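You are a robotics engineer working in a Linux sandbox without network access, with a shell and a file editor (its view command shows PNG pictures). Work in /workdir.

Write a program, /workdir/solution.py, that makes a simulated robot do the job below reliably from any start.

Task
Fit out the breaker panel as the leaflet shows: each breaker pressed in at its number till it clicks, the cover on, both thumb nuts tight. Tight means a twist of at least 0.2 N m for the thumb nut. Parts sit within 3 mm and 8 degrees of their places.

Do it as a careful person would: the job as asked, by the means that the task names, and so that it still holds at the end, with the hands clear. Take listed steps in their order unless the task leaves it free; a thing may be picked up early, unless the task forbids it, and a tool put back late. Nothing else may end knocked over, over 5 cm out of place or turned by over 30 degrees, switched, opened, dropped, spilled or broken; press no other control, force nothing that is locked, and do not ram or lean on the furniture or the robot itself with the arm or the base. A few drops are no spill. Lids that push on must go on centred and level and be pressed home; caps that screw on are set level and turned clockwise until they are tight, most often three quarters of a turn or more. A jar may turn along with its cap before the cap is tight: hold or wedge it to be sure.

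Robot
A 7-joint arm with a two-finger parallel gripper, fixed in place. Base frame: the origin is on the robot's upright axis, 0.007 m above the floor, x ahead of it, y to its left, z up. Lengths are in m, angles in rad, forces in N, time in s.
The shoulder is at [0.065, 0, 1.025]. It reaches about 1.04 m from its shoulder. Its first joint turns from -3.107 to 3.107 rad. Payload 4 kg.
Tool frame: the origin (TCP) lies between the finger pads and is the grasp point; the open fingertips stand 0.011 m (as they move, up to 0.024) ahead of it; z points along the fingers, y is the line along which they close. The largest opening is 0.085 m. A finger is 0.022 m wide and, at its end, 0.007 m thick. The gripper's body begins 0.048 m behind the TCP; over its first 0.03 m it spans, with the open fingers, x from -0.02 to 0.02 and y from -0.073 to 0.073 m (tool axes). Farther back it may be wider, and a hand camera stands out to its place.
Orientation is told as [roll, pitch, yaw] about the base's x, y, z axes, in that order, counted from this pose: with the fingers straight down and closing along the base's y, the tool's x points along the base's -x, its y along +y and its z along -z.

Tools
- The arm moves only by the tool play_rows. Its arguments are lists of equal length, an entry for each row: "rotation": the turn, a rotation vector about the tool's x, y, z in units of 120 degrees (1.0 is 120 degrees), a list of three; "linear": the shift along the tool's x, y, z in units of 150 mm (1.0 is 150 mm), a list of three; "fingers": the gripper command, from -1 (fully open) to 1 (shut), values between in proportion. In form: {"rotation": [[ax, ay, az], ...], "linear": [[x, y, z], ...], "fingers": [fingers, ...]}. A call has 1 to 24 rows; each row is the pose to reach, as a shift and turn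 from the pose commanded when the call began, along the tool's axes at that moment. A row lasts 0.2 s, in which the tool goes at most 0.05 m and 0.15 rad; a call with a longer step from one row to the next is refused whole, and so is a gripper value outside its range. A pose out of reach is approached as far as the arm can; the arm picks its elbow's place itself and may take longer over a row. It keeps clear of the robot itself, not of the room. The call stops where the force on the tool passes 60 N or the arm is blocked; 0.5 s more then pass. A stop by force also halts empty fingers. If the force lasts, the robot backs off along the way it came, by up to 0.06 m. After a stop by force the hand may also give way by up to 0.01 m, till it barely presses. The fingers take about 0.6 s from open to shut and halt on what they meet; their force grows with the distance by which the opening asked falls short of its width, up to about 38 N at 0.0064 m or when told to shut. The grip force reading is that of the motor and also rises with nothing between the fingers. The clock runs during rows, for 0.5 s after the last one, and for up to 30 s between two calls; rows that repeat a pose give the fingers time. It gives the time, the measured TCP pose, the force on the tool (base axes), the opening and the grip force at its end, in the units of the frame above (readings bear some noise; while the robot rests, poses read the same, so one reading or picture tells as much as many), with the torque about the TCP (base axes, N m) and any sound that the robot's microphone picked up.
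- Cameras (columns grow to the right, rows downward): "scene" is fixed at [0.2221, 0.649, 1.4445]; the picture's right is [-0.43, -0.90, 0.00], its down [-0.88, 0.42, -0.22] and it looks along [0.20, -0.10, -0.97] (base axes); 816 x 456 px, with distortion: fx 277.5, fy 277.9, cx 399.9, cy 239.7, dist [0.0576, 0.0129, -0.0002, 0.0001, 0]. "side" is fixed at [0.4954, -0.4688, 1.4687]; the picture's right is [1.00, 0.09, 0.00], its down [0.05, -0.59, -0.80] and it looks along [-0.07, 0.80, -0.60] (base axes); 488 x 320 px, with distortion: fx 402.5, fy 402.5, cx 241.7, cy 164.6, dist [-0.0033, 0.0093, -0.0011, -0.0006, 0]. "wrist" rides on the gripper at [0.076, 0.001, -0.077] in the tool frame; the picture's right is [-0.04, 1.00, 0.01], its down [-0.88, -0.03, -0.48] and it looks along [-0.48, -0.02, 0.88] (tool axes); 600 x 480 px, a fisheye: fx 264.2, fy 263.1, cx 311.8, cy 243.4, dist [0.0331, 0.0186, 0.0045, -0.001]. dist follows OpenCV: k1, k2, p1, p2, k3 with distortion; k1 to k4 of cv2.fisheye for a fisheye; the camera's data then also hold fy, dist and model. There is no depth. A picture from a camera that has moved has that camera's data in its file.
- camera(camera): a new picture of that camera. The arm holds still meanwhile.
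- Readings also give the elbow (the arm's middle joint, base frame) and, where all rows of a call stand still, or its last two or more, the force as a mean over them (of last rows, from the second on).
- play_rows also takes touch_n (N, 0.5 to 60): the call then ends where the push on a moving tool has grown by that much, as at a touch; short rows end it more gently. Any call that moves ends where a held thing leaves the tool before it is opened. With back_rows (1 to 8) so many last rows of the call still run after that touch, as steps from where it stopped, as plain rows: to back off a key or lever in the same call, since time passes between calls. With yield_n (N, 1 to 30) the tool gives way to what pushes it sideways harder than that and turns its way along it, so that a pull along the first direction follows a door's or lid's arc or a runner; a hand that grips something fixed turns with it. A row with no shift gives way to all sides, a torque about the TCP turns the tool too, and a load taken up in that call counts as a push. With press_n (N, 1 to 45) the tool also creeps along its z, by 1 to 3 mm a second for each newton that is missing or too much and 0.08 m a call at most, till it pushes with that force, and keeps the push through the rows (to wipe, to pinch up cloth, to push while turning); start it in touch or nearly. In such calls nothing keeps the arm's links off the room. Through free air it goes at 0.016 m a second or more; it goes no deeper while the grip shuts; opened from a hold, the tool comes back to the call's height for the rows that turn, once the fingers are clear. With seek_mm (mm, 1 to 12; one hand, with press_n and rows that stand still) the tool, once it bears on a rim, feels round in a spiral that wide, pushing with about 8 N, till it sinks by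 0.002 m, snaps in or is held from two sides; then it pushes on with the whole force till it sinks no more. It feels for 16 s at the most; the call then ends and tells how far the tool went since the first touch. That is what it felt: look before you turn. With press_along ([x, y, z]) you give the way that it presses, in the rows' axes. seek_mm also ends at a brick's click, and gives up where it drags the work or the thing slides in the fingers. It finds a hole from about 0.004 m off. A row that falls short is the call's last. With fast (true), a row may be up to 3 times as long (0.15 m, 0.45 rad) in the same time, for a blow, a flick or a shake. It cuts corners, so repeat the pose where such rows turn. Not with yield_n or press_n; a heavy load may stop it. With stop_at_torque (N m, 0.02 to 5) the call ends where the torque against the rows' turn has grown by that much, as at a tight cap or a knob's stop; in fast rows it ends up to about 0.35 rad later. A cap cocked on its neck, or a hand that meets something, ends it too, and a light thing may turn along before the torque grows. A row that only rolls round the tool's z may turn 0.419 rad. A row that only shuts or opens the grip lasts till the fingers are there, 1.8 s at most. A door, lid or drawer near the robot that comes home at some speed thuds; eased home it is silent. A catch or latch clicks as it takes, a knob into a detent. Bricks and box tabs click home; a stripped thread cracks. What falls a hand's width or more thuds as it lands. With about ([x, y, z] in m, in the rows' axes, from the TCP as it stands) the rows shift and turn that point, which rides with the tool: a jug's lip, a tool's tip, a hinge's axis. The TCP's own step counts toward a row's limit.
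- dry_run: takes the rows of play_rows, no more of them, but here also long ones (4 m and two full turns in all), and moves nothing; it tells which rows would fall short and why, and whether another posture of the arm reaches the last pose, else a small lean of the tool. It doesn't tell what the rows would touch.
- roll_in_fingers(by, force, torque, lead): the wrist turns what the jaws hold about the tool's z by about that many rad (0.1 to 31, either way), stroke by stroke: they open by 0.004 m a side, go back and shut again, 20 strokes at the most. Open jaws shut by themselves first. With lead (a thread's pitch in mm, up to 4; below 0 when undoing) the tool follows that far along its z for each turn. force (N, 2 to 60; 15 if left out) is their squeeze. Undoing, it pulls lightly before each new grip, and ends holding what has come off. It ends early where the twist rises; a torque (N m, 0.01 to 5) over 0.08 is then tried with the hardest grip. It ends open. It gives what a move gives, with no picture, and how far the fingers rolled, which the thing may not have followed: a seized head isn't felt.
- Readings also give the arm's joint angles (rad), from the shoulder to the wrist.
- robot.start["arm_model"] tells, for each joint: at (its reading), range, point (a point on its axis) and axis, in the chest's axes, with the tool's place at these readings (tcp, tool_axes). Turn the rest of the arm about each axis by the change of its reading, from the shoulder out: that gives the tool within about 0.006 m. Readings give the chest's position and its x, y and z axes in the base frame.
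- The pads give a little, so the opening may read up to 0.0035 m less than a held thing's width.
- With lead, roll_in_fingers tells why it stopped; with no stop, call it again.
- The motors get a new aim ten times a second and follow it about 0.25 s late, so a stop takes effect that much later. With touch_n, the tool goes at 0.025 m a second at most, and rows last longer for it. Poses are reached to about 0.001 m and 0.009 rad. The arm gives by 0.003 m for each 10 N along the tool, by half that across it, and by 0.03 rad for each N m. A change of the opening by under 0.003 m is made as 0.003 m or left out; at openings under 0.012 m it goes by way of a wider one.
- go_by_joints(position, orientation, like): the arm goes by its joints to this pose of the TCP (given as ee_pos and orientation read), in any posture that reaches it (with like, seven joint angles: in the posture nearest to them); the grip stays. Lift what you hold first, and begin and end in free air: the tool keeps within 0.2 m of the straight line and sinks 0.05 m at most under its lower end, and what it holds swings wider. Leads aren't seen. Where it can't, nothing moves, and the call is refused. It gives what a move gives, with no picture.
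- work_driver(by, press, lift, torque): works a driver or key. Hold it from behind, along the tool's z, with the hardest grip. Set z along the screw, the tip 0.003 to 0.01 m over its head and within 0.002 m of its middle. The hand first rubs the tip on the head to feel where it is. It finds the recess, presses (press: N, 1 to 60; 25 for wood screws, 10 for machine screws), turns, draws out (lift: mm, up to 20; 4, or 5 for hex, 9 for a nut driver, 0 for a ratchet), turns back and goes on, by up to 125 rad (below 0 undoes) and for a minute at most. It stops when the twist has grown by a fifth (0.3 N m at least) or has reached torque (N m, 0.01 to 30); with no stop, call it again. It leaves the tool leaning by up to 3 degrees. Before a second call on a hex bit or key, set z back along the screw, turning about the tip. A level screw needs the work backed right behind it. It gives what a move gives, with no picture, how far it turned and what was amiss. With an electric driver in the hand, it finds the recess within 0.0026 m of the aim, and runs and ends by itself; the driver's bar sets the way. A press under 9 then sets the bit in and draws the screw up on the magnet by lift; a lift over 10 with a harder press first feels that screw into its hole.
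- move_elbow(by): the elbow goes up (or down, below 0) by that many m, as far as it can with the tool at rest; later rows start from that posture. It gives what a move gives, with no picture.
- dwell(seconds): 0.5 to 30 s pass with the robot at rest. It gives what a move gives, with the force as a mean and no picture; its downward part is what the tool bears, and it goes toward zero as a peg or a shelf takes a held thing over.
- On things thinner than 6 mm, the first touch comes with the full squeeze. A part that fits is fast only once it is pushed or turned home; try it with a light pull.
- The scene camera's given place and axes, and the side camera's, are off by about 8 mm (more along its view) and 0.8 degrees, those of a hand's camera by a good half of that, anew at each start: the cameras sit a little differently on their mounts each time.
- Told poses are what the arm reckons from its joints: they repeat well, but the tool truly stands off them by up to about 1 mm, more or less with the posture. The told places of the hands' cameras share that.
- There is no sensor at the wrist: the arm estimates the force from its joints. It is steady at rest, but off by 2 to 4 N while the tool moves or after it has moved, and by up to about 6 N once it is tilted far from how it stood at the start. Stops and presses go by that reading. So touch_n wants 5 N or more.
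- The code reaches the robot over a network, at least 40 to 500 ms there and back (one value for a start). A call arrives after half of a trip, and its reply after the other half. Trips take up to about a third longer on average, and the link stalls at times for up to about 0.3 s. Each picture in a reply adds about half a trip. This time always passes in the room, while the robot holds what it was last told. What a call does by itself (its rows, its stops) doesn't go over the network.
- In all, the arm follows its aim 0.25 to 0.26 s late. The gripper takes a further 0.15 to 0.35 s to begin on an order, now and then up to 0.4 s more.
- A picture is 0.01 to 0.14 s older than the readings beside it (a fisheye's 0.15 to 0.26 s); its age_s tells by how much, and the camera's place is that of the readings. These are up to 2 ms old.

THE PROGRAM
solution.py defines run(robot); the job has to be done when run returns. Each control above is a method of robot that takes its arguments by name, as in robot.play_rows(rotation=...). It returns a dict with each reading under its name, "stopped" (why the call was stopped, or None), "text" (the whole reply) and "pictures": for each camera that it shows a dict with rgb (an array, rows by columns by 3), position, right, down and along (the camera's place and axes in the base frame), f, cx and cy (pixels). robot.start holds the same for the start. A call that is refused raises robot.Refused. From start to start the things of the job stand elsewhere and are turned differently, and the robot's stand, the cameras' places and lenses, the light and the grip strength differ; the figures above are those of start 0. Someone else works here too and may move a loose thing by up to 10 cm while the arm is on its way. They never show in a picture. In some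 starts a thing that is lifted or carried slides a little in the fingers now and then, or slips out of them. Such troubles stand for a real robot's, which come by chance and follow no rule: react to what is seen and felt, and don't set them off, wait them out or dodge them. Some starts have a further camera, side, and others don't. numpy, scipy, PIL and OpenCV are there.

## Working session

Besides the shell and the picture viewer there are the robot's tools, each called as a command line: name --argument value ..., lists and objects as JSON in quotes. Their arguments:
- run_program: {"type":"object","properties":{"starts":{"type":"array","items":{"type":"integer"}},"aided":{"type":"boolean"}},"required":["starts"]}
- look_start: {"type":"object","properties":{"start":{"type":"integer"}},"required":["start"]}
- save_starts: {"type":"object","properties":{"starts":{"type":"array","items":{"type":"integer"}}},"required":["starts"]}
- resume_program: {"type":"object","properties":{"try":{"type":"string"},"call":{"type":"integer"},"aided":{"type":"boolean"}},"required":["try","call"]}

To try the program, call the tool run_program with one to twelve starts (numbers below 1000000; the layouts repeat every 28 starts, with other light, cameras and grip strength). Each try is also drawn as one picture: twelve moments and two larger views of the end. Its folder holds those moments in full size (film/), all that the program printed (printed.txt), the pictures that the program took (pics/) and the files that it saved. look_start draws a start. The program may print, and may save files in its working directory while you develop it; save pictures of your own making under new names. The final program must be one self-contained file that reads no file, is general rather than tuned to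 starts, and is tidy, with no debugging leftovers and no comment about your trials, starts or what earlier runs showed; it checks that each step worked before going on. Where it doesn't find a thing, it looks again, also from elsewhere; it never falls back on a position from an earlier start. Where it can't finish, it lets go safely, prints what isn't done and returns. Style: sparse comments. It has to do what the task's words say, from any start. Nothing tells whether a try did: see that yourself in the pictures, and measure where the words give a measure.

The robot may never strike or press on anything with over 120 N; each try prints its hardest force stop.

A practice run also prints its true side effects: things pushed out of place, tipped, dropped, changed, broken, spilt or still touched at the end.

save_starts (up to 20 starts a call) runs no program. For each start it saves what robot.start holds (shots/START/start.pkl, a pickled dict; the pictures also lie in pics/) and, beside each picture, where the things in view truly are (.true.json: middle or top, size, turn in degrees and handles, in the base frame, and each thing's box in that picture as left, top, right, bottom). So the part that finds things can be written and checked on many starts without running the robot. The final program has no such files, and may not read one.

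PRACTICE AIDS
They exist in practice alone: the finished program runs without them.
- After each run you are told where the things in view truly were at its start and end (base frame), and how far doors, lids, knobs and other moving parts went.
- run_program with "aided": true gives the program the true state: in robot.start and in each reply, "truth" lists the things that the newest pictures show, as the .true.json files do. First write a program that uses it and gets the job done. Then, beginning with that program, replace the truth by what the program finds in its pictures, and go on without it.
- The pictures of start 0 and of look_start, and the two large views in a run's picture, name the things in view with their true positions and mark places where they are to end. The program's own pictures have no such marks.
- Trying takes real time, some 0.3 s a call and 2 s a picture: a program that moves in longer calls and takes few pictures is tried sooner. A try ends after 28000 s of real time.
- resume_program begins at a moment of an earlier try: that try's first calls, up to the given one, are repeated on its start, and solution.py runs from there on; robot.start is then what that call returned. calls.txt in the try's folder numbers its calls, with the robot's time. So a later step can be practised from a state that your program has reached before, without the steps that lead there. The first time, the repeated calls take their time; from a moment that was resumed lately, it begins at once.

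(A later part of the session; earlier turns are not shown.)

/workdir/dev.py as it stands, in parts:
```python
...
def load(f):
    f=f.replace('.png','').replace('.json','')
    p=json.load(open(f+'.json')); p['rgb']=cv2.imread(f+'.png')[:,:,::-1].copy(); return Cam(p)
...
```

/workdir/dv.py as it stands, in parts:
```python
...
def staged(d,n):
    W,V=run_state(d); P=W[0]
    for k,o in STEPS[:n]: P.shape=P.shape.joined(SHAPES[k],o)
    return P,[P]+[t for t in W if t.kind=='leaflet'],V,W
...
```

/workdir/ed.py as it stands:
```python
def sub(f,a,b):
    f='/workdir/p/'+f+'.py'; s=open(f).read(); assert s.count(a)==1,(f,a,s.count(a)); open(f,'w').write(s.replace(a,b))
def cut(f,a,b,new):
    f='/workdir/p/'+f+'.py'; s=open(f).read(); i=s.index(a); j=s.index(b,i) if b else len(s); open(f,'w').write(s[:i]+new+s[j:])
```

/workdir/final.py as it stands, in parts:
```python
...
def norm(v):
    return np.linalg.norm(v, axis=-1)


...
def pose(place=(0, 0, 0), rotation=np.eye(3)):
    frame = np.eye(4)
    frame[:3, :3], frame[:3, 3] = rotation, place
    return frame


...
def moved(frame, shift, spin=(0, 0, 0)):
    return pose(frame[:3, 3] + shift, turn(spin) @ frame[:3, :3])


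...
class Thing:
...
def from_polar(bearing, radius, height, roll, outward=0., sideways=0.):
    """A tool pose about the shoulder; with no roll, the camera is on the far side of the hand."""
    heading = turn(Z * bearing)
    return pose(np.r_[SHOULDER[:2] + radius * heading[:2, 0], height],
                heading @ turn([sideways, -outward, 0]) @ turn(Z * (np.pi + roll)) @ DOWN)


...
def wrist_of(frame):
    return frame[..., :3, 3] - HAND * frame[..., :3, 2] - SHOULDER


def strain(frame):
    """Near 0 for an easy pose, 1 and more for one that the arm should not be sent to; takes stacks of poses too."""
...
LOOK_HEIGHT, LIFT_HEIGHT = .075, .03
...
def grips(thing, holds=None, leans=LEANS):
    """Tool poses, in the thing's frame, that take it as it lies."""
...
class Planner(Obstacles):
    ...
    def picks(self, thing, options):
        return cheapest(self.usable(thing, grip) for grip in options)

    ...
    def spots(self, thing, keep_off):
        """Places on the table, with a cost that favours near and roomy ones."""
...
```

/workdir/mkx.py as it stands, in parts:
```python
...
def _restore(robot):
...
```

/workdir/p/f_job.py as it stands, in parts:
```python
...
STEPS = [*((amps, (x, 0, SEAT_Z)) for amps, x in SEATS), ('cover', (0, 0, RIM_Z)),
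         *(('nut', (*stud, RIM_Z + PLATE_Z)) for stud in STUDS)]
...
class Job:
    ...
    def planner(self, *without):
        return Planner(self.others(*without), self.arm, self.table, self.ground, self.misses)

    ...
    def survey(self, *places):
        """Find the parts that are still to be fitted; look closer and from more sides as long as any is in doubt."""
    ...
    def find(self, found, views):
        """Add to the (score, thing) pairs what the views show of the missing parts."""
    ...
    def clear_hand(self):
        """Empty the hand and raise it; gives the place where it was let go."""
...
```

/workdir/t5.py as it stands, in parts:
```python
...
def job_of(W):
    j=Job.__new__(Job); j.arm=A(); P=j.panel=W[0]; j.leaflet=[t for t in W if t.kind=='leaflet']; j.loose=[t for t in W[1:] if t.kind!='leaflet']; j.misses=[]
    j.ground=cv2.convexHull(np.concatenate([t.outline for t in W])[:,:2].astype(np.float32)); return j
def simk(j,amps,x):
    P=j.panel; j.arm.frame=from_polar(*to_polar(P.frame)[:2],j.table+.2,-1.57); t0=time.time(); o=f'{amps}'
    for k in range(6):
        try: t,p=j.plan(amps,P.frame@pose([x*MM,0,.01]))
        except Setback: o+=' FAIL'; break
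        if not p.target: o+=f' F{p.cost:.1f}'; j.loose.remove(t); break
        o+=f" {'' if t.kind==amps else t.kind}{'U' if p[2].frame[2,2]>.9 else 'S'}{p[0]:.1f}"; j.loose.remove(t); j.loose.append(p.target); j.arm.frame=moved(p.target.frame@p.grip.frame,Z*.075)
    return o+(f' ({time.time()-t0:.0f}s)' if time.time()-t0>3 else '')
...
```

```bash
cd /workdir && cat p/c_find.py; tail -30 runs/028_start76/calls.txt; ls -t *.py | head; cat t8.py
```

```text
# ---------------------------------------------------------------- finding things

SURE, LEAFLET_LEAN = .68, .53
UPRIGHT, OVERTURNED = np.eye(3), turn(X * np.pi)
SIDES = (turn(Y * np.pi / 2), turn(-Y * np.pi / 2))
ENDS = (turn(X * np.pi / 2), turn(-X * np.pi / 2))


def best_views(views, point, radius, count):
    """The pictures that show the surroundings of a point best."""
    ring = point + radius * np.array([X, Y, -X, -Y, 0 * Z])
    rated = [(view.shows(ring).mean() ** 2 * view.steepness(point) / norm(view.eye[:3, 3] - point), view)
             for view in views if view.shows(point)[0] and view.steepness(point) > .45]
    return [view for _, view in sorted(rated, key=lambda entry: -entry[0])[:count]]


def best_fit(views, guesses, others=(), **options):
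    fitted = [fit(views, guess, others, **options) for guess in guesses]
    return ranked((support(views, thing, others), thing) for thing in fitted)[0]


def best_free_fit(views, guesses, others, **options):
    """The best fit that is not sunk into the other things or into the table, on which the first of them stands."""
    def free(thing):
        boxes = thing.world(thing.shape.corners)
        cores = (boxes + boxes.mean(1, keepdims=True)) / 2
        return thing.bottom > others[0].bottom - .008 and Obstacles(others).distances(cores.reshape(-1, 3)).min() > 0

    fitted = [fit(views, guess, others, **options) for guess in guesses]
    return ranked((support(views, thing, others) if free(thing) else 0, thing) for thing in fitted)[0]


def find_panel(view):
    guesses = []
    for height in np.arange(.69, .8, .025):
        models = spun(Thing('bed', pose()), view.on_level(view.middle - [0, 90], height), 60)
        guesses += ranked(search(view, models, .25, .005))[:2]
    guesses = [Thing('panel', moved(guess.frame, 0, spin)) for _, guess in guesses for spin in (0 * Z, np.pi * Z)]
    score, panel = best_fit([view], guesses, slack=(.02, .02, .02, 0, 0, .2), reaches=(8, 5, 3, 3))
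    return panel if score > .48 and view.shows(panel.world(panel.shape.points)).mean() > .6 else None


def patches(view, table, mask, others, paints):
    """Where the mask's small patches lie over the table, leaving out what the other things show in these paints."""
    mask = mask * view.clear
    mask[mask > 0] = ~np.isin(cast(others, view.eye[:3, 3], view.rays(np.argwhere(mask)[:, ::-1]))[1], paints)
    mask = cv2.morphologyEx(cv2.morphologyEx(mask, cv2.MORPH_OPEN, np.ones((3, 3))), cv2.MORPH_CLOSE, np.ones((7, 7)))
    _, _, stats, middles = cv2.connectedComponentsWithStats(mask)
    spots = view.on_level(middles[1:], table + .035)
    areas = stats[1:, cv2.CC_STAT_AREA] * (norm(spots - view.eye[:3, 3]) / view.focal[0]) ** 2
    return spots[(areas > 1.2e-4) & (areas < 6e-3)]


def colour_spots(view, table, others, amps):
    rgb = cv2.GaussianBlur(view.rgb, (0, 0), 1.)
    red, blue = (np.log((rgb[..., k] + 8) / (rgb[..., 1] + 8)) for k in (0, 2))
    light = rgb.sum(2) * view.clear
    red -= np.median(red[light >= np.percentile(light, 85)])
    mask = {30: (red < -.27) & (blue < -.1), 15: (blue > .18) & (blue - red > .42)}.get(amps, red > .26)
    return patches(view, table, mask, others, (RED, BLUE, GREEN, ORANGE, VAGUE))


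def dark_spots(view, table, others, paints=(BLACK, DARK, WALL, VAGUE)):
    light = cv2.GaussianBlur(view.rgb, (0, 0), 1.).max(2)
    size = int(.04 * view.focal[0] / (view.eye[2, 3] - table - .07))
    mask = light < .58 * cv2.morphologyEx(light, cv2.MORPH_CLOSE, np.ones((size, size)))
    mask = cv2.morphologyEx(mask.astype(np.uint8), cv2.MORPH_OPEN, np.ones((size // 12 * 2 + 1,) * 2))
    return patches(view, table, mask, others, paints)


def in_work_area(spot, panel):
    x, y, _ = apply(inverse(panel.frame), spot)
    return abs(x) < .66 and -.28 < y < .42 and norm(spot[:2] - SHOULDER[:2]) < 1.02


def hidden(view, spot, others):
    towards = spot - view.eye[:3, 3]
    return cast(others, view.eye[:3, 3], unit(towards)[None])[0][0] < norm(towards)


def distinct(found, least):
    """Of (score, thing) pairs, the good ones that don't take a better one's place."""
    kept = []
    for score, thing in ranked(found):
        if score > least and all(norm(thing.centre - other.centre) > .7 * min(thing.radius, other.radius)
                                 for _, other in kept):
            kept.append((score, thing))
    return kept


def find_breakers(views, panel, others, wanted):
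    table, found = panel.frame[2, 3], []
    spots = [(view.steepness(spot), view, wanted & alike, spot)
             for view, alike in itertools.product(views, ({20, 40}, {30}, {15})) if wanted & alike
             for spot in colour_spots(view, table, others, min(alike)) if in_work_area(spot, panel)]
    for steepness, view, ratings, spot in ranked(spots):
        sure = [thing for _, thing in distinct(found, SURE)]
        if steepness < .6 or hidden(view, spot, [*others, *sure]) or \
                any(norm((thing.centre - spot)[:2]) < .04 for thing in sure):
            continue
        guesses = []
        for amps, face in itertools.product(ratings, (UPRIGHT, *SIDES)):
            models = spun(Thing(amps, pose(), panel.scale), np.r_[spot[:2], table], 30, [face])
            guesses += ranked(search(view, models, .05, .0025))[:2]
        guesses = [guess for score, guess in ranked(guesses)[:6] if score > .45]
        if guesses:
            found.append(best_free_fit(best_views(views, spot, .05, 3) or [view], guesses, [*others, *sure]))
    return distinct(found, .45)


def find_cover(views, panel, others):
    found, model = [], Thing('cover', pose(), panel.scale)
    for view in views:
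        models = spun(model, view.on_level(view.middle - [0, 90], panel.frame[2, 3]), 72)
        for _, guess in ranked(search(view, models, .22, .004, others))[:2]:
            chosen = best_views(views, guess.centre, .12, 3)
            if chosen and in_work_area(guess.centre, panel) and not hidden(chosen[0], guess.frame[:3, 3], others):
                turned = guess.at(moved(guess.frame, guess.frame[:3, 1] * sum(HANDLES) * MM, np.pi * Z))
                found.append(best_fit(chosen, [guess, turned], others, reaches=(9, 6, 4, 3)))
    return distinct(found, .45)[:1]


def darkness(views, nut):
    """How much darker the nut is than what lies around it."""
    ratios = []
    for view in views:
        rim = cv2.convexHull(view.project(nut.world(nut.shape.points)).astype(np.float32))[:, 0]
        middle = (rim.min(0) + rim.max(0)) / 2
        inside, outside = sample(view.rgb, middle + np.multiply.outer([.65, 1.4], rim - middle)).max(2) + 5
        ratios.append(np.percentile(outside, 45) / np.percentile(inside, 85))
    return np.log(np.median(ratios))


def find_nuts(views, panel, others):
    found, model, table = [], Thing('nut', pose(), panel.scale), panel.frame[2, 3]
    for view in views:
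        size = .009 * view.focal[0] / (view.eye[2, 3] - table)
        grey = np.log(view.rgb.mean(2) + 8)
        dip = cv2.GaussianBlur(grey, (0, 0), 2 * size) - cv2.GaussianBlur(grey, (0, 0), .6 * size)
        peaks = (dip == cv2.dilate(dip, np.ones((15, 15)))) & (dip > .15) & (view.clear > 0)
        for spot in view.on_level(np.argwhere(peaks)[:, ::-1], table + .01):
            chosen = [other for other in best_views(views, spot, .02, 4) if not hidden(other, spot, others)]
            if chosen and in_work_area(spot, panel) and not hidden(view, spot, others):
                score, nut = best_free_fit(chosen, [model.laid(np.r_[spot[:2], table], UPRIGHT)], others)
                if darkness(chosen, nut) > .3:
                    found.append((score, nut))
    return distinct(found, .55)


def meeting_points(views, panel, spots_in, width, count):
    """The points over the work where most views' lines of sight to their spots meet."""
    lines = [(view.eye[:3, 3], unit(spots_in(view) - view.eye[:3, 3])) for view in views]
    points = [np.zeros((0, 3))]
    for (first, a), (second, b) in itertools.combinations(lines, 2):
        crossings, gaps = triangulate(first, a[:, None], second, b[None])
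        points.append(crossings[(gaps < width) & (abs(crossings[..., 2] - panel.frame[2, 3] - .075) < .08)])
    points, kept = np.concatenate(points), []
    votes = sum(np.exp(-(norm(np.cross((points - eye)[:, None], rays)) / width) ** 2).max(1, initial=0)
                for eye, rays in lines)
    for point in points[np.argsort(-votes)]:
        if in_work_area(point, panel) and all(norm(point - other) > 3 * width for other in kept):
            kept.append(point)
    return kept[:count]


def triangulate(first, a, second, b):
    """Where rays a from the first eye pass rays b from the second, and how closely."""
    normal, base = np.cross(a, b), second - first
    distance = (np.cross(base, b) * normal).sum(-1) / (norm(normal) ** 2 + 1e-12)
    return first + a * distance[..., None], abs(unit(normal) @ base)


def tumbled(thing, anchor, point, fineness, count):
    """The thing with its anchor at the point, every way up and turned every way round."""
    ups = [up for up in itertools.product(range(-fineness, fineness + 1), repeat=3) if np.abs(up).max() == fineness]
    faces = [Rotation.align_vectors([Z], [up])[0].as_matrix() for up in ups]
    return [model.at(moved(model.frame, point - model.world(anchor))) for model in spun(thing, point, count, faces)]


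def find_fallen_breakers(views, panel, others, amps):
    """Breakers that may lie any way up and on other things; they are found by their caps."""
    found, cap, table = [], pose(CAP_MIDDLE * panel.scale), panel.frame[2, 3]
    for point in meeting_points(views, panel, lambda view: colour_spots(view, table, others, amps), .018, 3):
        chosen = best_views(views, point, .05, 6)
        if len(chosen) < 2 or distinct(found, SURE):
            continue
        models = tumbled(Thing(amps, pose(), panel.scale), CAP_MIDDLE, point, 2, 20)
        scores = [search(view, models, .012, .003, others) for view in chosen[:3]]
        guesses = ranked((sum(score for score, _ in entries), entries[0][1]) for entries in zip(*scores))
        breaker = best_free_fit(chosen, [guess for _, guess in guesses[:20]], others, **TUMBLED)[1]
        found.append(best_free_fit(chosen, [breaker.at(breaker.frame @ cap @ pose(rotation=way) @ inverse(cap))
                                            for way in Rotation.create_group('O').as_matrix()], others, **TUMBLED))
    return distinct(found, .5)


def find_fallen_cover(views, panel, others):
    """The cover where it lies on other things or leans on them; it is found by its two handles."""
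    found, span = [], np.ptp(HANDLES) * MM * panel.scale
    solid = [other for other in others if other.kind != 'leaflet']
    points = meeting_points(views, panel, lambda view: dark_spots(view, panel.frame[2, 3], others, [VAGUE]), .008, 14)
    for far, near in itertools.permutations(points, 2):
        chosen = best_views(views, (far + near) / 2, .12, 4)
        if chosen and abs(norm(far - near) - span) < .012:
            y = unit(far - near)
            level = pose(far, np.c_[unit(np.cross(y, Z)), y, unit(Z - y * y[2])])
            back = pose(np.array([0, -HANDLES[0], -11]) * MM * panel.scale)
            guesses = [Thing('cover', level @ pose(rotation=turn(Y * tilt)) @ back, panel.scale)
                       for tilt in np.linspace(-.75, .75, 11)]
            found.append(best_free_fit(chosen, guesses, solid, **TUMBLED))
    return distinct(found, .5)[:1]


def find_fallen_nuts(views, panel, others):
    found, model = [], Thing('nut', pose(), panel.scale)
    for point in meeting_points(views, panel, lambda view: dark_spots(view, panel.frame[2, 3], others), .006, 6):
        chosen = [view for view in best_views(views, point, .02, 6) if not hidden(view, point, others)]
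        if len(chosen) > 1:
            score, nut = best_free_fit(chosen, tumbled(model, Z * .009, point, 1, 1), others, **TUMBLED)
            found.append((score * (darkness(chosen, nut) > .3), nut))
    return distinct(found, .6)


def find_leaflet(first, second, panel):
    """Triangulate the print in two pictures and wrap a stepped wedge around it."""
    greys = [view.rgb.mean(2).astype(np.uint8) for view in (first, second)]
    here = cv2.goodFeaturesToTrack(greys[0], 600, .01, 5, mask=first.clear)[:, 0]
    there = second.project(first.on_level(here, panel.frame[2, 3] + .07)).astype(np.float32)
    there, tracked, _ = cv2.calcOpticalFlowPyrLK(*greys, here, there, winSize=(15, 15), maxLevel=2,
                                                 flags=cv2.OPTFLOW_USE_INITIAL_FLOW)
    points, gaps = triangulate(first.eye[:3, 3], first.rays(here), second.eye[:3, 3], second.rays(there))
    points = apply(inverse(panel.frame), points[(tracked[:, 0] > 0) & (gaps < .002)])
    points = points[(points[:, 1] > .1) & (points[:, 2] > .01) & (norm(points) < .7)]
    lean = np.tan(LEAFLET_LEAN)
    spins = np.arange(-.8, .8, .01)
    backs = np.c_[-np.sin(spins), np.cos(spins), np.full(len(spins), -lean)] @ points.T
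    votes = np.abs(backs[:, None] - np.arange(.1, .5, .003)[:, None]) < .008
    k, j = np.unravel_index(votes.sum(2).argmax(), votes.shape[:2])
    if votes[k, j].sum() < 25:
        return None
    frame = pose(rotation=turn(Z * spins[k])) @ pose(Y * np.median(backs[k, votes[k, j]]))
    across = apply(inverse(frame), points[votes[k, j]])[:, 0] / MM
    across = across[np.abs(across - np.median(across)) < 290]
    left, right = [across.min(), across.max()] + np.array([-1, 1]) * max(15, 420 - np.ptp(across))
    steps = [box(left, right, (z - 12) * lean, 200, 0, z) for z in range(25, 301, 25)]
    return Thing('leaflet', panel.frame @ frame, shape=Shape(steps))


768 1266.0 s camera
769 1266.6 s dry_run
770 1268.9 s play_rows
771 1269.2 s camera
772 1277.6 s play_rows
773 1277.9 s dry_run
774 1279.6 s play_rows
775 1279.9 s dry_run
776 1280.3 s dry_run
777 1286.8 s play_rows
778 1288.9 s play_rows
779 1289.2 s camera
780 1289.8 s dry_run
781 1292.9 s play_rows
782 1293.3 s camera
783 1293.8 s dry_run
784 1296.2 s play_rows
785 1296.6 s camera
786 1297.2 s dry_run
787 1299.4 s play_rows
788 1299.8 s camera
789 1300.3 s dry_run
790 1302.7 s play_rows
791 1303.1 s camera
792 1303.7 s dry_run
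793 1306.0 s play_rows
794 1306.4 s camera
795 1314.8 s play_rows
796 1315.3 s dry_run
797 1316.8 s play_rows
rb.py
solution.py
final.py
drop.py
x2.py
t9.py
dbg.py
lm.py
t6.py
t7.py
from dv import *
C=[('020_start47',0,104,114,40,[.378,.385,.779]),('020_start47',0,117,132,40,[.378,.385,.779]),('022_start2',4,434,445,20,[0.193,0.472,0.775]),('022_start2',4,446,465,20,[0.193,0.472,0.775]),
('022_start10',5,612,623,'cover',[0.607,0.305,0.797]),('022_start10',5,625,644,'cover',[0.607,0.305,0.797]),('022_start11',5,817,828,'cover',[0.621,0.108,0.799]),('022_start11',5,829,849,'cover',[0.621,0.108,0.799]),
('022_start0',6,756,767,'nut',[0.404,0.418,0.812]),('022_start0',6,768,787,'nut',[0.404,0.418,0.812]),('022_start3',6,775,786,'nut',[.597,.201,.798]),('022_start3',6,787,806,'nut',[.597,.201,.798]),
('022_start6',6,728,739,'nut',[0.401,0.408,0.833]),('022_start6',6,740,760,'nut',[0.401,0.408,0.833]),('022_start6',6,794,813,'nut',[0.467,0.327,0.833]),('022_start9',6,645,656,'nut',[0.657,0.215,0.749]),('022_start9',6,657,676,'nut',[0.657,0.215,0.749])]
def one(c):
    d,n,a,b,k,t=c; P,O,V,W=staged('runs/'+d,n); vs=V(a,b); t0=time.time()
    if k==40: O=[w for w in W if w.kind!=40]
    r=find_fallen_breakers(vs,P,O,k) if k in CAPS else find_fallen_cover(vs,P,O) if k=='cover' else find_fallen_nuts(vs,P,O)
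    return f'{d} {a} {len(vs)} {k} '+str([(round(float(s),2),((x.centre-t)*1e3).round().tolist(),round(float(x.frame[2,2]),2)) for s,x in r])+f' {time.time()-t0:.0f}s'
if __name__=='__main__':
    from multiprocessing import Pool
    for l in Pool(2).imap(one,[c for c in C if len(sys.argv)<2 or str(c[4]) in sys.argv[1:]]): print(l,flush=True)
```

```bash
cd /workdir && cat > t10.py <<'EOF'
from t5 import *
d='runs/028_start76'
P,O,V,W=staged(d,7)
j=job_of(W); j.panel=P; j.steps=list(STEPS[7:]); found=[]
j.find(found,V(779,794))
print([(s,t.centre,t.frame[:3,2]) for s,t in found], P.frame[:3,3])
nut=j.loose[0]
pickle.dump(nut.frame,open('/tmp/nut76.pkl','wb'))
j.arm.frame=from_polar(-1,.5,j.table+.31,0)
pl=j.planner(nut)
gs=list(grips(nut)); print(len(gs))
e=[(float(strain(nut.frame@g.frame)),float(strain(pose(Z*LOOK_HEIGHT)@nut.frame@g.frame)),(nut.frame@g.frame)[:3,2],norm(wrist_of(nut.frame@g.frame))) for g in gs]
for x in sorted(e,key=lambda x:x[3])[:10]: print(x)
print(len(pl.picks(nut,gs)), pl.spots(nut,()))
print(j.ground[:,0])
EOF
python3 t10.py
```

```text
[(np.float64(0.784147160600177), array([ 0.4099, -0.8263,  0.755 ]), array([-0.6896, -0.7224, -0.0506]))] [ 0.4957 -0.3869  0.7463]
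198
(0.8095335027711396, 0.9207528475777467, array([-0.0042, -0.5719, -0.8203]), np.float64(0.7231908736136167))
(0.8095335027711396, 0.9207528475777467, array([-0.0042, -0.5719, -0.8203]), np.float64(0.7231908736136167))
(0.8601326661851151, 0.8913563506283221, array([-0.1649, -0.6672, -0.7264]), np.float64(0.7252654393135897))
(0.8601326661851151, 0.8913563506283221, array([-0.1649, -0.6672, -0.7264]), np.float64(0.7252654393135897))
(0.8708036750544431, 0.9676570462574718, array([-0.0042, -0.5719, -0.8203]), np.float64(0.7257029506772321))
(0.8708036750544431, 0.9676570462574718, array([-0.0042, -0.5719, -0.8203]), np.float64(0.7257029506772321))
(0.9203124671305649, 0.9392286526230457, array([-0.1649, -0.6672, -0.7264]), np.float64(0.7277328111523531))
(0.9203124671305649, 0.9392286526230457, array([-0.1649, -0.6672, -0.7264]), np.float64(0.7277328111523531))
(0.9240788637310638, 9.0, array([-0.0042, -0.5719, -0.8203]), np.float64(0.7278872334129736))
(0.9240788637310638, 9.0, array([-0.0042, -0.5719, -0.8203]), np.float64(0.7278872334129736))
0 [(np.float64(0.30594117081556865), array([ 0.3899, -0.7263,  0.7463])), (np.float64(0.3394112549695431), array([ 0.3299, -0.7463,  0.7463])), (np.float64(0.4242640687119308), array([ 0.4299, -0.6863,  0.7463])), (np.float64(0.45694638635183404), array([ 0.2699, -0.7663,  0.7463])), (np.float64(0.45694638635183576), array([ 0.3499, -0.6863,  0.7463])), (np.float64(0.5091168824543146), array([ 0.2899, -0.7063,  0.7463])), (np.float64(0.5366563145999522), array([ 0.4899, -0.6663,  0.7463])), (np.float64(0.5433231082882469), array([ 0.3899, -0.6463,  0.7463])), (np.float64(0.6118823416311366), array([ 0.4499, -0.6263,  0.7463])), (np.float64(0.6177378084592199), array([ 0.2299, -0.7263,  0.7463])), (np.float64(0.6177378084592211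), array([ 0.3099, -0.6463,  0.7463])), (np.float64(0.6788225099390862), array([ 0.2499, -0.6663,  0.7463])), (np.float64(0.6841052550594823), array([ 0.1899, -0.7663,  0.7463])), (np.float64(0.6841052550594846), array([ 0.3499, -0.6063,  0.7463]))]
[[ 0.9758 -0.4455]
 [ 0.9333 -0.2509]
 [ 0.9151 -0.1792]
 [ 0.82   -0.0275]
 [ 0.7513 -0.0175]
 [ 0.5248 -0.142 ]
 [ 0.1008 -0.6215]
 [ 0.101  -0.6483]
 [ 0.1014 -0.7126]
 [ 0.2174 -0.8426]
 [ 0.7235 -0.8058]]
```

```bash
cd /workdir && cp -r p p_old4 && python3 - <<'EOF'
from ed import sub
sub('e_plan',"""             for fence in ((Z, 4), (-Z, -12)) for k in range(8)]
""","""             for fence in ((Z, 4), (-Z, -12)) for k in range(8)] + [(.5, Z, 15.8, (0, 0, 7.9), (Z, 0))]
""")
sub('f_job',"ATTEMPTS = 8","ATTEMPTS = 16")
EOF
cat mk.sh mkx.py x2.py; grep -n ATTEMPTS dbg.py
cat > t10.py <<'EOF'
from t5 import *
d='runs/028_start76'
P,O,V,W=staged(d,7)
F=pickle.load(open('/tmp/nut76.pkl','rb'))
def one(c):
    a,dr=c
    j=job_of(W); j.panel=P
    nut=Thing('nut',moved(F,np.array([.39,-.92,0])*dr,Z*a),P.scale); j.loose=[nut]
    return f'{a:.1f} {dr} '+simk(j,'nut',0)
if __name__=='__main__':
    from multiprocessing import Pool
    for l in Pool(2).imap(one,list(itertools.product(np.arange(0,3.1,.3),(0,-.04,.04)))): print(l,flush=True)
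EOF
python3 t10.py
```

```text
cd /workdir; cat p/*.py > final.py; cat final.py dbg.py > solution.py; python -c "import solution"
"""mkx.py script run_dir steps_done : solution.py that restores the job's state from that run"""
import sys,pickle,glob,re
d=sys.argv[2]
w=pickle.load(open(d+'/world.pkl','rb'))
l=[l for l in open(d+'/log.txt') if 'measure_panel' in l][0]
m=list(map(float,re.findall(r'\[([^\]]*)\]',l)[-1].split()))
src=''.join(open(f).read() for f in sorted(glob.glob('p/*.py')))
open('solution.py','w').write(src+open('dbg.py').read()+'''
import pickle
def _restore(robot):
    job=_J[0]=Job(_Robot(robot)); arm=job.arm; m=np.array(%r)*1e-3
    arm.mount.frame=arm.mount.told@pose(m[:3],turn(m[3:]))
    W=[Thing(k,f,sc,Shape([box(l[0]/MM,h[0]/MM,l[1]/MM,h[1]/MM,l[2]/MM,h[2]/MM) for l,h in parts]) if k=='leaflet' else None) for k,f,sc,parts in pickle.loads(%r)]
    job.panel=W[0]; job.leaflet=[t for t in W if t.kind=='leaflet']; job.loose=[t for t in W[1:] if t.kind!='leaflet']
    job.ground=cv2.convexHull(np.concatenate([t.outline for t in W])[:,:2].astype(np.float32))
    for _ in range(%d):
        k,o=job.steps.pop(0); job.panel.shape=job.panel.shape.joined(SHAPES[k],o)
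    return job
'''%(m,pickle.dumps(w),int(sys.argv[3]))+open(sys.argv[1]).read())
def run(robot):
    job=_restore(robot); np.save('told.npy',job.arm.mount.told)
    del job.steps[1:]
    job.survey(job.clear_hand())
    job.steps.append(STEPS[-1]); job.survey(); del job.steps[1:]
    job.loose=[min(job.loose,key=lambda t:norm(t.centre[:2]-[.373,-.145]))]
    job.run(); print(job.steps)
6:_J=[None]; _LOG=[]; ATTEMPTS=6
0.0 0 nut S3.0 U0.7 F0.0
0.0 -0.04 nut S2.7 U0.6 F0.1
0.0 0.04 nut FAIL
0.3 0 nut FAIL
0.3 -0.04 nut S3.2 U0.7 F0.0
0.3 0.04 nut FAIL
0.6 0 nut FAIL
0.6 -0.04 nut S3.4 U0.8 F0.0
0.6 0.04 nut FAIL
0.9 0 nut S3.8 U0.7 F0.0
0.9 -0.04 nut S3.8 U0.8 F0.0
0.9 0.04 nut FAIL
1.2 0 nut S4.4 U0.7 F0.0
1.2 -0.04 nut S3.9 U0.8 F0.0
1.2 0.04 nut FAIL
1.5 0 nut S4.9 U0.7 F0.0
1.5 -0.04 nut S4.1 U0.8 F0.0
1.5 0.04 nut FAIL
1.8 0 nut FAIL
1.8 -0.04 nut S4.9 U0.7 F0.0
1.8 0.04 nut FAIL
2.1 0 nut FAIL
2.1 -0.04 nut S3.0 U0.6 F0.0
2.1 0.04 nut FAIL
2.4 0 nut S2.9 U0.4 F0.0
2.4 -0.04 nut S3.2 U0.6 F0.0
2.4 0.04 nut S4.0 U0.6 F0.0
2.7 0 nut S3.9 U0.6 F0.0
2.7 -0.04 nut S4.1 U0.9 F0.0
2.7 0.04 nut S3.6 U0.6 F0.0
3.0 0 nut S3.6 U0.6 F0.0
3.0 -0.04 nut S3.9 U0.7 F0.0
3.0 0.04 nut S3.4 U0.6 F0.0
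```

```bash
cd /workdir && sed -i 's/ATTEMPTS=6/ATTEMPTS=12/' dbg.py && cat > x3.py <<'EOF'
def run(robot):
    job=_restore(robot); np.save('told.npy',job.arm.mount.told)
    job.loose=[]
    job.survey(job.clear_hand())
    job.run(); print(job.steps)
EOF
python3 mkx.py x3.py runs/028_start76 7; grep -n -B1 -A1 "left the" runs/028_start76/calls.txt | head; sed -n '600,640p' runs/028_start76/calls.txt | tr '\n' ';'
```

```text
600 1015.7 s dry_run;601 1016.1 s dry_run;602 1016.4 s dry_run;603 1022.1 s play_rows;604 1023.2 s play_rows;605 1023.6 s camera;606 1025.4 s play_rows;607 1026.9 s play_rows;608 1028.2 s play_rows;609 1029.5 s play_rows;610 1032.1 s play_rows;611 1034.0 s play_rows;612 1034.4 s camera;613 1036.2 s play_rows;614 1036.6 s dry_run;615 1039.0 s play_rows;616 1040.3 s play_rows;617 1042.0 s play_rows;618 1042.3 s dry_run;619 1045.0 s play_rows;620 1045.3 s dry_run;621 1048.8 s play_rows;622 1049.2 s camera;623 1049.9 s dry_run;624 1052.2 s play_rows;625 1052.5 s camera;626 1053.2 s dry_run;627 1055.6 s play_rows;628 1056.0 s camera;629 1056.5 s dry_run;630 1058.8 s play_rows;631 1059.2 s camera;632 1059.7 s dry_run;633 1062.0 s play_rows;634 1062.3 s camera;635 1063.0 s dry_run;636 1065.2 s play_rows;637 1065.6 s camera;638 1068.5 s dry_run;639 1068.9 s dry_run;640 1069.2 s dry_run;
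```

resume_program --try "028_start76" --call 797

```text
start 76: the program ran to its end; ended at 1693 s after 193 calls; force stops 0; side effects: none; picture: runs/030_start76/film.png
truly, at the start (base frame, m): panel cover middle [0.264, -0.686, 0.757], turned 42.0 degrees; forty amp breaker middle [0.713, -0.271, 0.772], turned 161.0 degrees; twenty amp breaker middle [0.57, -0.165, 0.76], turned 19.0 degrees; fifteen amp breaker middle [0.78, -0.058, 0.76], turned -8.0 degrees; thirty amp breaker middle [0.89, -0.222, 0.772], turned 14.0 degrees; twenty amp breaker middle [0.713, -0.112, 0.76], turned 177.0 degrees; thumb nut middle [0.342, -0.454, 0.755], turned -29.0 degrees; thumb nut middle [0.116, -0.634, 0.755], turned 173.0 degrees
truly, at the end (base frame, m): panel cover middle [0.497, -0.385, 0.813], turned -141.0 degrees; forty amp breaker middle [0.546, -0.346, 0.793], turned -141.0 degrees; twenty amp breaker middle [0.517, -0.37, 0.793], turned -141.0 degrees; fifteen amp breaker middle [0.497, -0.386, 0.793], turned -141.0 degrees; thirty amp breaker middle [0.467, -0.41, 0.793], turned -141.0 degrees; twenty amp breaker middle [0.438, -0.434, 0.793], turned -141.0 degrees; thumb nut middle [0.6, -0.328, 0.813], turned 153.0 degrees; thumb nut middle [0.419, -0.475, 0.813], turned -20.0 degrees
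[]
```

```bash
cd /workdir && sh mk.sh; cp final.py solution.py; awk 'length>120' solution.py | wc -l; md5sum solution.py
```

```text
0
c55f9d84904c0f7a966fe751053c4bbd  solution.py
```

run_program --starts '[86,87,88,89,90,91,92,93,94,95,96,97]'

```text
start 86: the program ran to its end; ended at 1109 s after 692 calls; force stops 0; side effects: none; picture: runs/031_start86/film.png
truly, at the start (base frame, m): panel cover middle [0.582, 0.173, 0.745], turned 124.0 degrees; forty amp breaker middle [0.142, 0.805, 0.76], turned -41.0 degrees; twenty amp breaker middle [0.104, 0.497, 0.747], turned 142.0 degrees; fifteen amp breaker middle [0.073, 0.723, 0.747], turned -22.0 degrees; thirty amp breaker middle [0.2, 0.66, 0.76], turned -170.0 degrees; twenty amp breaker middle [0.04, 0.567, 0.747], turned 54.0 degrees; thumb nut middle [0.33, 0.229, 0.743], turned -96.0 degrees; thumb nut middle [0.406, 0.09, 0.743], turned 176.0 degrees; leaflet middle [0.59, 0.573, 0.863], turned -61.0 degrees
truly, at the end (base frame, m): panel cover middle [0.289, 0.418, 0.798], turned -45.0 degrees; forty amp breaker middle [0.247, 0.46, 0.779], turned -45.0 degrees; twenty amp breaker middle [0.272, 0.435, 0.779], turned -45.0 degrees; fifteen amp breaker middle [0.289, 0.418, 0.779], turned -45.0 degrees; thirty amp breaker middle [0.315, 0.392, 0.779], turned -45.0 degrees; twenty amp breaker middle [0.34, 0.366, 0.779], turned -45.0 degrees; thumb nut middle [0.224, 0.51, 0.798], turned -71.0 degrees; thumb nut middle [0.381, 0.352, 0.798], turned 63.0 degrees; leaflet middle [0.59, 0.573, 0.863], turned -61.0 degrees
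The panel is fitted out.

start 87: the program ran to its end; ended at 1088 s after 748 calls; force stops 0; side effects: none; picture: runs/031_start87/film.png
truly, at the start (base frame, m): panel cover middle [0.589, -0.18, 0.742], turned -48.0 degrees; forty amp breaker middle [0.475, 0.585, 0.758], turned 61.0 degrees; twenty amp breaker middle [0.355, 0.494, 0.745], turned -53.0 degrees; fifteen amp breaker middle [0.34, 0.615, 0.745], turned -174.0 degrees; thirty amp breaker middle [0.662, 0.441, 0.758], turned -70.0 degrees; twenty amp breaker middle [0.504, 0.426, 0.745], turned 67.0 degrees; thumb nut middle [0.495, -0.005, 0.74], turned 7.0 degrees; thumb nut middle [0.406, -0.207, 0.74], turned -31.0 degrees
truly, at the end (base frame, m): panel cover middle [0.527, 0.19, 0.801], turned -85.0 degrees; forty amp breaker middle [0.52, 0.257, 0.779], turned -85.0 degrees; twenty amp breaker middle [0.534, 0.112, 0.779], turned -85.0 degrees; fifteen amp breaker middle [0.526, 0.191, 0.779], turned -84.0 degrees; thirty amp breaker middle [0.53, 0.151, 0.779], turned -85.0 degrees; twenty amp breaker middle [0.523, 0.217, 0.779], turned -85.0 degrees; thumb nut middle [0.535, 0.314, 0.801], turned -36.0 degrees; thumb nut middle [0.559, 0.072, 0.801], turned -158.0 degrees; leaflet middle [0.868, 0.262, 0.865], turned -87.0 degrees
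Setback: the part slipped out of the fingers.
The panel is fitted out.

start 88: the program ran to its end; ended at 1030 s after 625 calls; force stops 0; side effects: none; picture: runs/031_start88/film.png
truly, at the start (base frame, m): panel cover middle [0.629, 0.398, 0.745], turned -135.0 degrees; forty amp breaker middle [0.074, 0.805, 0.759], turned 125.0 degrees; twenty amp breaker middle [0.069, 0.538, 0.769], turned -32.0 degrees; fifteen amp breaker middle [-0.038, 0.57, 0.747], turned -77.0 degrees; thirty amp breaker middle [0.177, 0.726, 0.759], turned 112.0 degrees; twenty amp breaker middle [-0.126, 0.619, 0.747], turned 52.0 degrees; thumb nut middle [0.398, 0.272, 0.743], turned 25.0 degrees; thumb nut middle [0.382, 0.141, 0.743], turned 176.0 degrees
truly, at the end (base frame, m): panel cover middle [0.242, 0.482, 0.799], turned -40.0 degrees; forty amp breaker middle [0.196, 0.522, 0.779], turned -41.0 degrees; twenty amp breaker middle [0.224, 0.498, 0.779], turned -41.0 degrees; fifteen amp breaker middle [0.242, 0.482, 0.779], turned -41.0 degrees; thirty amp breaker middle [0.27, 0.458, 0.779], turned -41.0 degrees; twenty amp breaker middle [0.298, 0.435, 0.779], turned -41.0 degrees; thumb nut middle [0.17, 0.57, 0.799], turned -33.0 degrees; thumb nut middle [0.34, 0.424, 0.799], turned -60.0 degrees; leaflet middle [0.469, 0.74, 0.861], turned -46.0 degrees
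Setback: the 30 A breaker is not in the fingers as it should be.
The panel is fitted out.

start 89: the program ran to its end; ended at 1247 s after 713 calls; force stops 0; side effects: none; picture: runs/031_start89/film.png
truly, at the start (base frame, m): panel cover middle [0.668, 0.25, 0.753], turned 118.0 degrees; forty amp breaker middle [0.161, 0.881, 0.768], turned -33.0 degrees; twenty amp breaker middle [0.093, 0.488, 0.755], turned 127.0 degrees; fifteen amp breaker middle [0.057, 0.63, 0.779], turned -66.0 degrees; thirty amp breaker middle [0.141, 0.698, 0.768], turned 116.0 degrees; twenty amp breaker middle [-0.015, 0.699, 0.755], turned -41.0 degrees; thumb nut middle [0.417, 0.26, 0.751], turned 154.0 degrees; thumb nut middle [0.494, 0.164, 0.751], turned -77.0 degrees
truly, at the end (base frame, m): panel cover middle [0.315, 0.475, 0.811], turned -47.0 degrees; forty amp breaker middle [0.269, 0.524, 0.79], turned -47.0 degrees; twenty amp breaker middle [0.37, 0.417, 0.79], turned -47.0 degrees; fifteen amp breaker middle [0.315, 0.475, 0.79], turned -47.0 degrees; thirty amp breaker middle [0.342, 0.446, 0.79], turned -47.0 degrees; twenty amp breaker middle [0.297, 0.495, 0.79], turned -47.0 degrees; thumb nut middle [0.246, 0.579, 0.811], turned -2.0 degrees; thumb nut middle [0.414, 0.4, 0.811], turned -66.0 degrees; leaflet middle [0.476, 0.691, 0.884], turned -28.0 degrees
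Setback: the 20 A breaker is not in the fingers as it should be.
The panel is fitted out.

start 90: the program ran to its end; ended at 952 s after 647 calls; force stops 0; side effects: none; picture: runs/031_start90/film.png
truly, at the start (base frame, m): panel cover middle [0.763, 0.12, 0.759], turned 156.0 degrees; forty amp breaker middle [0.233, 0.741, 0.775], turned 57.0 degrees; twenty amp breaker middle [0.223, 0.436, 0.761], turned -57.0 degrees; fifteen amp breaker middle [0.197, 0.537, 0.761], turned 78.0 degrees; thirty amp breaker middle [0.296, 0.554, 0.775], turned -41.0 degrees; twenty amp breaker middle [0.168, 0.652, 0.785], turned -59.0 degrees; thumb nut middle [0.381, 0.169, 0.757], turned -121.0 degrees; thumb nut middle [0.491, 0.126, 0.757], turned -131.0 degrees
truly, at the end (base frame, m): panel cover middle [0.44, 0.378, 0.818], turned -51.0 degrees; forty amp breaker middle [0.398, 0.43, 0.796], turned -51.0 degrees; twenty amp breaker middle [0.423, 0.399, 0.796], turned -51.0 degrees; fifteen amp breaker middle [0.439, 0.378, 0.796], turned -52.0 degrees; thirty amp breaker middle [0.464, 0.346, 0.796], turned -52.0 degrees; twenty amp breaker middle [0.489, 0.315, 0.796], turned -51.0 degrees; thumb nut middle [0.379, 0.487, 0.818], turned -138.0 degrees; thumb nut middle [0.533, 0.294, 0.818], turned 20.0 degrees
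Setback: the 15 A breaker is not where it was.
The panel is fitted out.

start 91: the program ran to its end; ended at 946 s after 614 calls; force stops 0; side effects: none; picture: runs/031_start91/film.png
truly, at the start (base frame, m): panel cover middle [0.565, -0.266, 0.745], turned -98.0 degrees; forty amp breaker middle [0.518, 0.307, 0.76], turned 82.0 degrees; twenty amp breaker middle [0.349, 0.304, 0.747], turned -92.0 degrees; fifteen amp breaker middle [0.343, 0.167, 0.747], turned -175.0 degrees; thirty amp breaker middle [0.566, 0.446, 0.76], turned 105.0 degrees; twenty amp breaker middle [0.413, 0.432, 0.747], turned -53.0 degrees; thumb nut middle [0.338, -0.229, 0.743], turned -36.0 degrees; thumb nut middle [0.439, -0.31, 0.743], turned 123.0 degrees
truly, at the end (base frame, m): panel cover middle [0.477, 0.062, 0.8], turned -84.0 degrees; forty amp breaker middle [0.47, 0.125, 0.78], turned -84.0 degrees; twenty amp breaker middle [0.474, 0.087, 0.78], turned -84.0 degrees; fifteen amp breaker middle [0.476, 0.062, 0.78], turned -84.0 degrees; thirty amp breaker middle [0.48, 0.025, 0.78], turned -84.0 degrees; twenty amp breaker middle [0.484, -0.013, 0.78], turned -83.0 degrees; thumb nut middle [0.484, 0.18, 0.8], turned -22.0 degrees; thumb nut middle [0.509, -0.051, 0.8], turned -40.0 degrees; leaflet middle [0.802, 0.164, 0.877], turned -79.0 degrees
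The panel is fitted out.

start 92: the program ran to its end; ended at 1003 s after 672 calls; force stops 0; side effects: none; picture: runs/031_start92/film.png
truly, at the start (base frame, m): panel cover middle [0.61, -0.318, 0.747], turned -74.0 degrees; forty amp breaker middle [0.662, 0.39, 0.762], turned 8.0 degrees; twenty amp breaker middle [0.398, 0.25, 0.75], turned -78.0 degrees; fifteen amp breaker middle [0.53, 0.298, 0.75], turned 126.0 degrees; thirty amp breaker middle [0.662, 0.227, 0.762], turned -47.0 degrees; twenty amp breaker middle [0.435, 0.492, 0.75], turned 5.0 degrees; thumb nut middle [0.347, -0.182, 0.745], turned -161.0 degrees; thumb nut middle [0.428, -0.341, 0.745], turned -26.0 degrees
truly, at the end (base frame, m): panel cover middle [0.512, 0.08, 0.802], turned -95.0 degrees; forty amp breaker middle [0.517, 0.141, 0.781], turned -94.0 degrees; twenty amp breaker middle [0.514, 0.104, 0.781], turned -94.0 degrees; fifteen amp breaker middle [0.512, 0.08, 0.781], turned -94.0 degrees; thirty amp breaker middle [0.509, 0.043, 0.781], turned -94.0 degrees; twenty amp breaker middle [0.506, 0.006, 0.781], turned -94.0 degrees; thumb nut middle [0.54, 0.191, 0.802], turned 18.0 degrees; thumb nut middle [0.523, -0.035, 0.802], turned -22.0 degrees; leaflet middle [0.847, 0.036, 0.867], turned -106.0 degrees
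Setback: the cover does not sit in its place.
The panel is fitted out.

start 93: the program ran to its end; ended at 1011 s after 699 calls; force stops 0; side effects: none; picture: runs/031_start93/film.png
truly, at the start (base frame, m): panel cover middle [0.667, -0.222, 0.746], turned 2.0 degrees; forty amp breaker middle [0.505, 0.366, 0.761], turned -7.0 degrees; twenty amp breaker middle [0.369, 0.349, 0.748], turned -71.0 degrees; fifteen amp breaker middle [0.301, 0.427, 0.748], turned 39.0 degrees; thirty amp breaker middle [0.546, 0.478, 0.761], turned -63.0 degrees; twenty amp breaker middle [0.433, 0.501, 0.748], turned -4.0 degrees; thumb nut middle [0.384, -0.133, 0.744], turned -24.0 degrees; thumb nut middle [0.399, -0.202, 0.744], turned -47.0 degrees
truly, at the end (base frame, m): panel cover middle [0.463, 0.155, 0.803], turned -85.0 degrees; forty amp breaker middle [0.458, 0.221, 0.782], turned -85.0 degrees; twenty amp breaker middle [0.461, 0.182, 0.782], turned -85.0 degrees; fifteen amp breaker middle [0.463, 0.156, 0.782], turned -85.0 degrees; thirty amp breaker middle [0.467, 0.117, 0.782], turned -85.0 degrees; twenty amp breaker middle [0.47, 0.078, 0.782], turned -85.0 degrees; thumb nut middle [0.474, 0.278, 0.803], turned 137.0 degrees; thumb nut middle [0.494, 0.038, 0.803], turned -72.0 degrees; leaflet middle [0.77, 0.309, 0.865], turned -83.0 degrees
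The panel is fitted out.

start 94: the program ran to its end; ended at 1255 s after 766 calls; force stops 0; side effects: none; picture: runs/031_start94/film.png
truly, at the start (base frame, m): panel cover middle [0.703, 0.166, 0.754], turned -67.0 degrees; forty amp breaker middle [0.169, 0.777, 0.768], turned 92.0 degrees; twenty amp breaker middle [0.196, 0.54, 0.756], turned 135.0 degrees; fifteen amp breaker middle [0.166, 0.613, 0.756], turned -70.0 degrees; thirty amp breaker middle [0.404, 0.686, 0.768], turned -1.0 degrees; twenty amp breaker middle [0.081, 0.721, 0.756], turned 169.0 degrees; thumb nut middle [0.559, 0.077, 0.752], turned 41.0 degrees; thumb nut middle [0.521, 0.126, 0.752], turned -58.0 degrees
truly, at the end (base frame, m): panel cover middle [0.446, 0.418, 0.808], turned -52.0 degrees; forty amp breaker middle [0.408, 0.467, 0.788], turned -51.0 degrees; twenty amp breaker middle [0.432, 0.438, 0.788], turned -52.0 degrees; fifteen amp breaker middle [0.447, 0.419, 0.788], turned -52.0 degrees; thirty amp breaker middle [0.47, 0.39, 0.788], turned -52.0 degrees; twenty amp breaker middle [0.493, 0.36, 0.788], turned -52.0 degrees; thumb nut middle [0.533, 0.341, 0.808], turned 77.0 degrees; thumb nut middle [0.391, 0.521, 0.808], turned 168.0 degrees; leaflet middle [0.734, 0.528, 0.884], turned -49.0 degrees
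Setback: the part slipped out of the fingers.
Setback: the part slipped out of the fingers.
The panel is fitted out.

start 95: the program ran to its end; ended at 1615 s after 1047 calls; force stops 0; side effects: none; picture: runs/031_start95/film.png
truly, at the start (base frame, m): panel cover middle [0.646, -0.104, 0.755], turned -93.0 degrees; forty amp breaker middle [0.575, 0.555, 0.77], turned -146.0 degrees; twenty amp breaker middle [0.349, 0.407, 0.757], turned -73.0 degrees; fifteen amp breaker middle [0.39, 0.493, 0.757], turned 98.0 degrees; thirty amp breaker middle [0.537, 0.421, 0.77], turned 125.0 degrees; twenty amp breaker middle [0.472, 0.709, 0.757], turned -77.0 degrees; thumb nut middle [0.437, -0.023, 0.753], turned -58.0 degrees; thumb nut middle [0.43, -0.12, 0.753], turned 99.0 degrees
truly, at the end (base frame, m): panel cover middle [0.515, 0.208, 0.813], turned -84.0 degrees; forty amp breaker middle [0.509, 0.273, 0.791], turned -84.0 degrees; twenty amp breaker middle [0.512, 0.234, 0.791], turned -85.0 degrees; fifteen amp breaker middle [0.515, 0.208, 0.791], turned -85.0 degrees; thirty amp breaker middle [0.519, 0.169, 0.791], turned -85.0 degrees; twenty amp breaker middle [0.523, 0.13, 0.791], turned -84.0 degrees; thumb nut middle [0.524, 0.33, 0.813], turned 19.0 degrees; thumb nut middle [0.548, 0.09, 0.813], turned 47.0 degrees; leaflet middle [0.851, 0.144, 0.879], turned -80.0 degrees
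Setback: the part slipped out of the fingers.
Setback: the part slipped out of the fingers.
Setback: the part slipped out of the fingers.
Setback: the part slipped out of the fingers.
Setback: the part slipped out of the fingers.
Setback: the part slipped out of the fingers.
Setback: the part slipped out of the fingers.
Setback: the part slipped out of the fingers.
The panel is fitted out.

start 96: the program ran to its end; ended at 1270 s after 919 calls; force stops 0; side effects: none; picture: runs/031_start96/film.png
truly, at the start (base frame, m): panel cover middle [0.618, 0.288, 0.758], turned 101.0 degrees; forty amp breaker middle [0.268, 0.825, 0.772], turned -70.0 degrees; twenty amp breaker middle [0.064, 0.574, 0.76], turned -111.0 degrees; fifteen amp breaker middle [0.183, 0.685, 0.76], turned 99.0 degrees; thirty amp breaker middle [0.19, 0.872, 0.772], turned -121.0 degrees; twenty amp breaker middle [-0.014, 0.707, 0.76], turned -56.0 degrees; thumb nut middle [0.331, 0.295, 0.756], turned -17.0 degrees; thumb nut middle [0.478, 0.104, 0.756], turned -105.0 degrees
truly, at the end (base frame, m): panel cover middle [0.314, 0.484, 0.812], turned -43.0 degrees; forty amp breaker middle [0.269, 0.524, 0.792], turned -43.0 degrees; twenty amp breaker middle [0.297, 0.5, 0.792], turned -43.0 degrees; fifteen amp breaker middle [0.315, 0.483, 0.792], turned -43.0 degrees; thirty amp breaker middle [0.342, 0.458, 0.792], turned -43.0 degrees; twenty amp breaker middle [0.369, 0.433, 0.792], turned -43.0 degrees; thumb nut middle [0.244, 0.574, 0.812], turned 151.0 degrees; thumb nut middle [0.411, 0.421, 0.812], turned 2.0 degrees; leaflet middle [0.541, 0.691, 0.875], turned -42.0 degrees
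Setback: the 20 A breaker is not where it was.
Setback: the part slipped out of the fingers.
Setback: the part slipped out of the fingers.
Setback: the part slipped out of the fingers.
Setback: the part slipped out of the fingers.
The panel is fitted out.

start 97: the program ran to its end; ended at 1046 s after 682 calls; force stops 0; side effects: none; picture: runs/031_start97/film.png
truly, at the start (base frame, m): panel cover middle [0.655, -0.251, 0.744], turned -36.0 degrees; forty amp breaker middle [0.448, 0.416, 0.758], turned -173.0 degrees; twenty amp breaker middle [0.361, 0.263, 0.746], turned 58.0 degrees; fifteen amp breaker middle [0.357, 0.405, 0.746], turned 126.0 degrees; thirty amp breaker middle [0.534, 0.278, 0.758], turned -19.0 degrees; twenty amp breaker middle [0.398, 0.542, 0.746], turned 106.0 degrees; thumb nut middle [0.396, -0.281, 0.742], turned -173.0 degrees; thumb nut middle [0.385, -0.228, 0.742], turned -51.0 degrees; leaflet middle [0.783, 0.207, 0.872], turned -90.0 degrees
truly, at the end (base frame, m): panel cover middle [0.471, 0.094, 0.798], turned -94.0 degrees; forty amp breaker middle [0.475, 0.156, 0.778], turned -94.0 degrees; twenty amp breaker middle [0.473, 0.119, 0.778], turned -94.0 degrees; fifteen amp breaker middle [0.471, 0.095, 0.778], turned -94.0 degrees; thirty amp breaker middle [0.469, 0.058, 0.778], turned -94.0 degrees; twenty amp breaker middle [0.466, 0.022, 0.778], turned -94.0 degrees; thumb nut middle [0.483, -0.019, 0.798], turned 119.0 degrees; thumb nut middle [0.498, 0.206, 0.798], turned 60.0 degrees; leaflet middle [0.783, 0.207, 0.872], turned -90.0 degrees
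The panel is fitted out.
```

```bash
cd /workdir && ls runs/031_start92/film; python3 - <<'EOF'
import cv2,glob,numpy as np,os
ims=[]
for s in range(86,98):
    fs=sorted(glob.glob(f'runs/031_start{s}/pics/*_wrist.png'),key=lambda f:int(os.path.basename(f).split('_')[0]))
    im=cv2.imread(f'runs/031_start{s}/film.png'); print(s,im.shape,len(fs))
EOF
cat runs/031_start92/printed.txt
```

```text
00_0s.png
01_38s.png
02_78s.png
03_119s.png
04_171s.png
05_239s.png
06_298s.png
07_415s.png
08_599s.png
09_782s.png
10_869s.png
11_1003s.png
86 (1000, 1280, 3) 86
87 (1000, 1280, 3) 94
88 (1000, 1280, 3) 80
89 (1000, 1280, 3) 89
90 (1000, 1280, 3) 83
91 (1000, 1280, 3) 77
92 (1000, 1280, 3) 83
93 (1000, 1280, 3) 87
94 (1000, 1280, 3) 96
95 (1000, 1280, 3) 157
96 (1000, 1280, 3) 129
97 (1000, 1280, 3) 80
Setback: the cover does not sit in its place.
The panel is fitted out.
```

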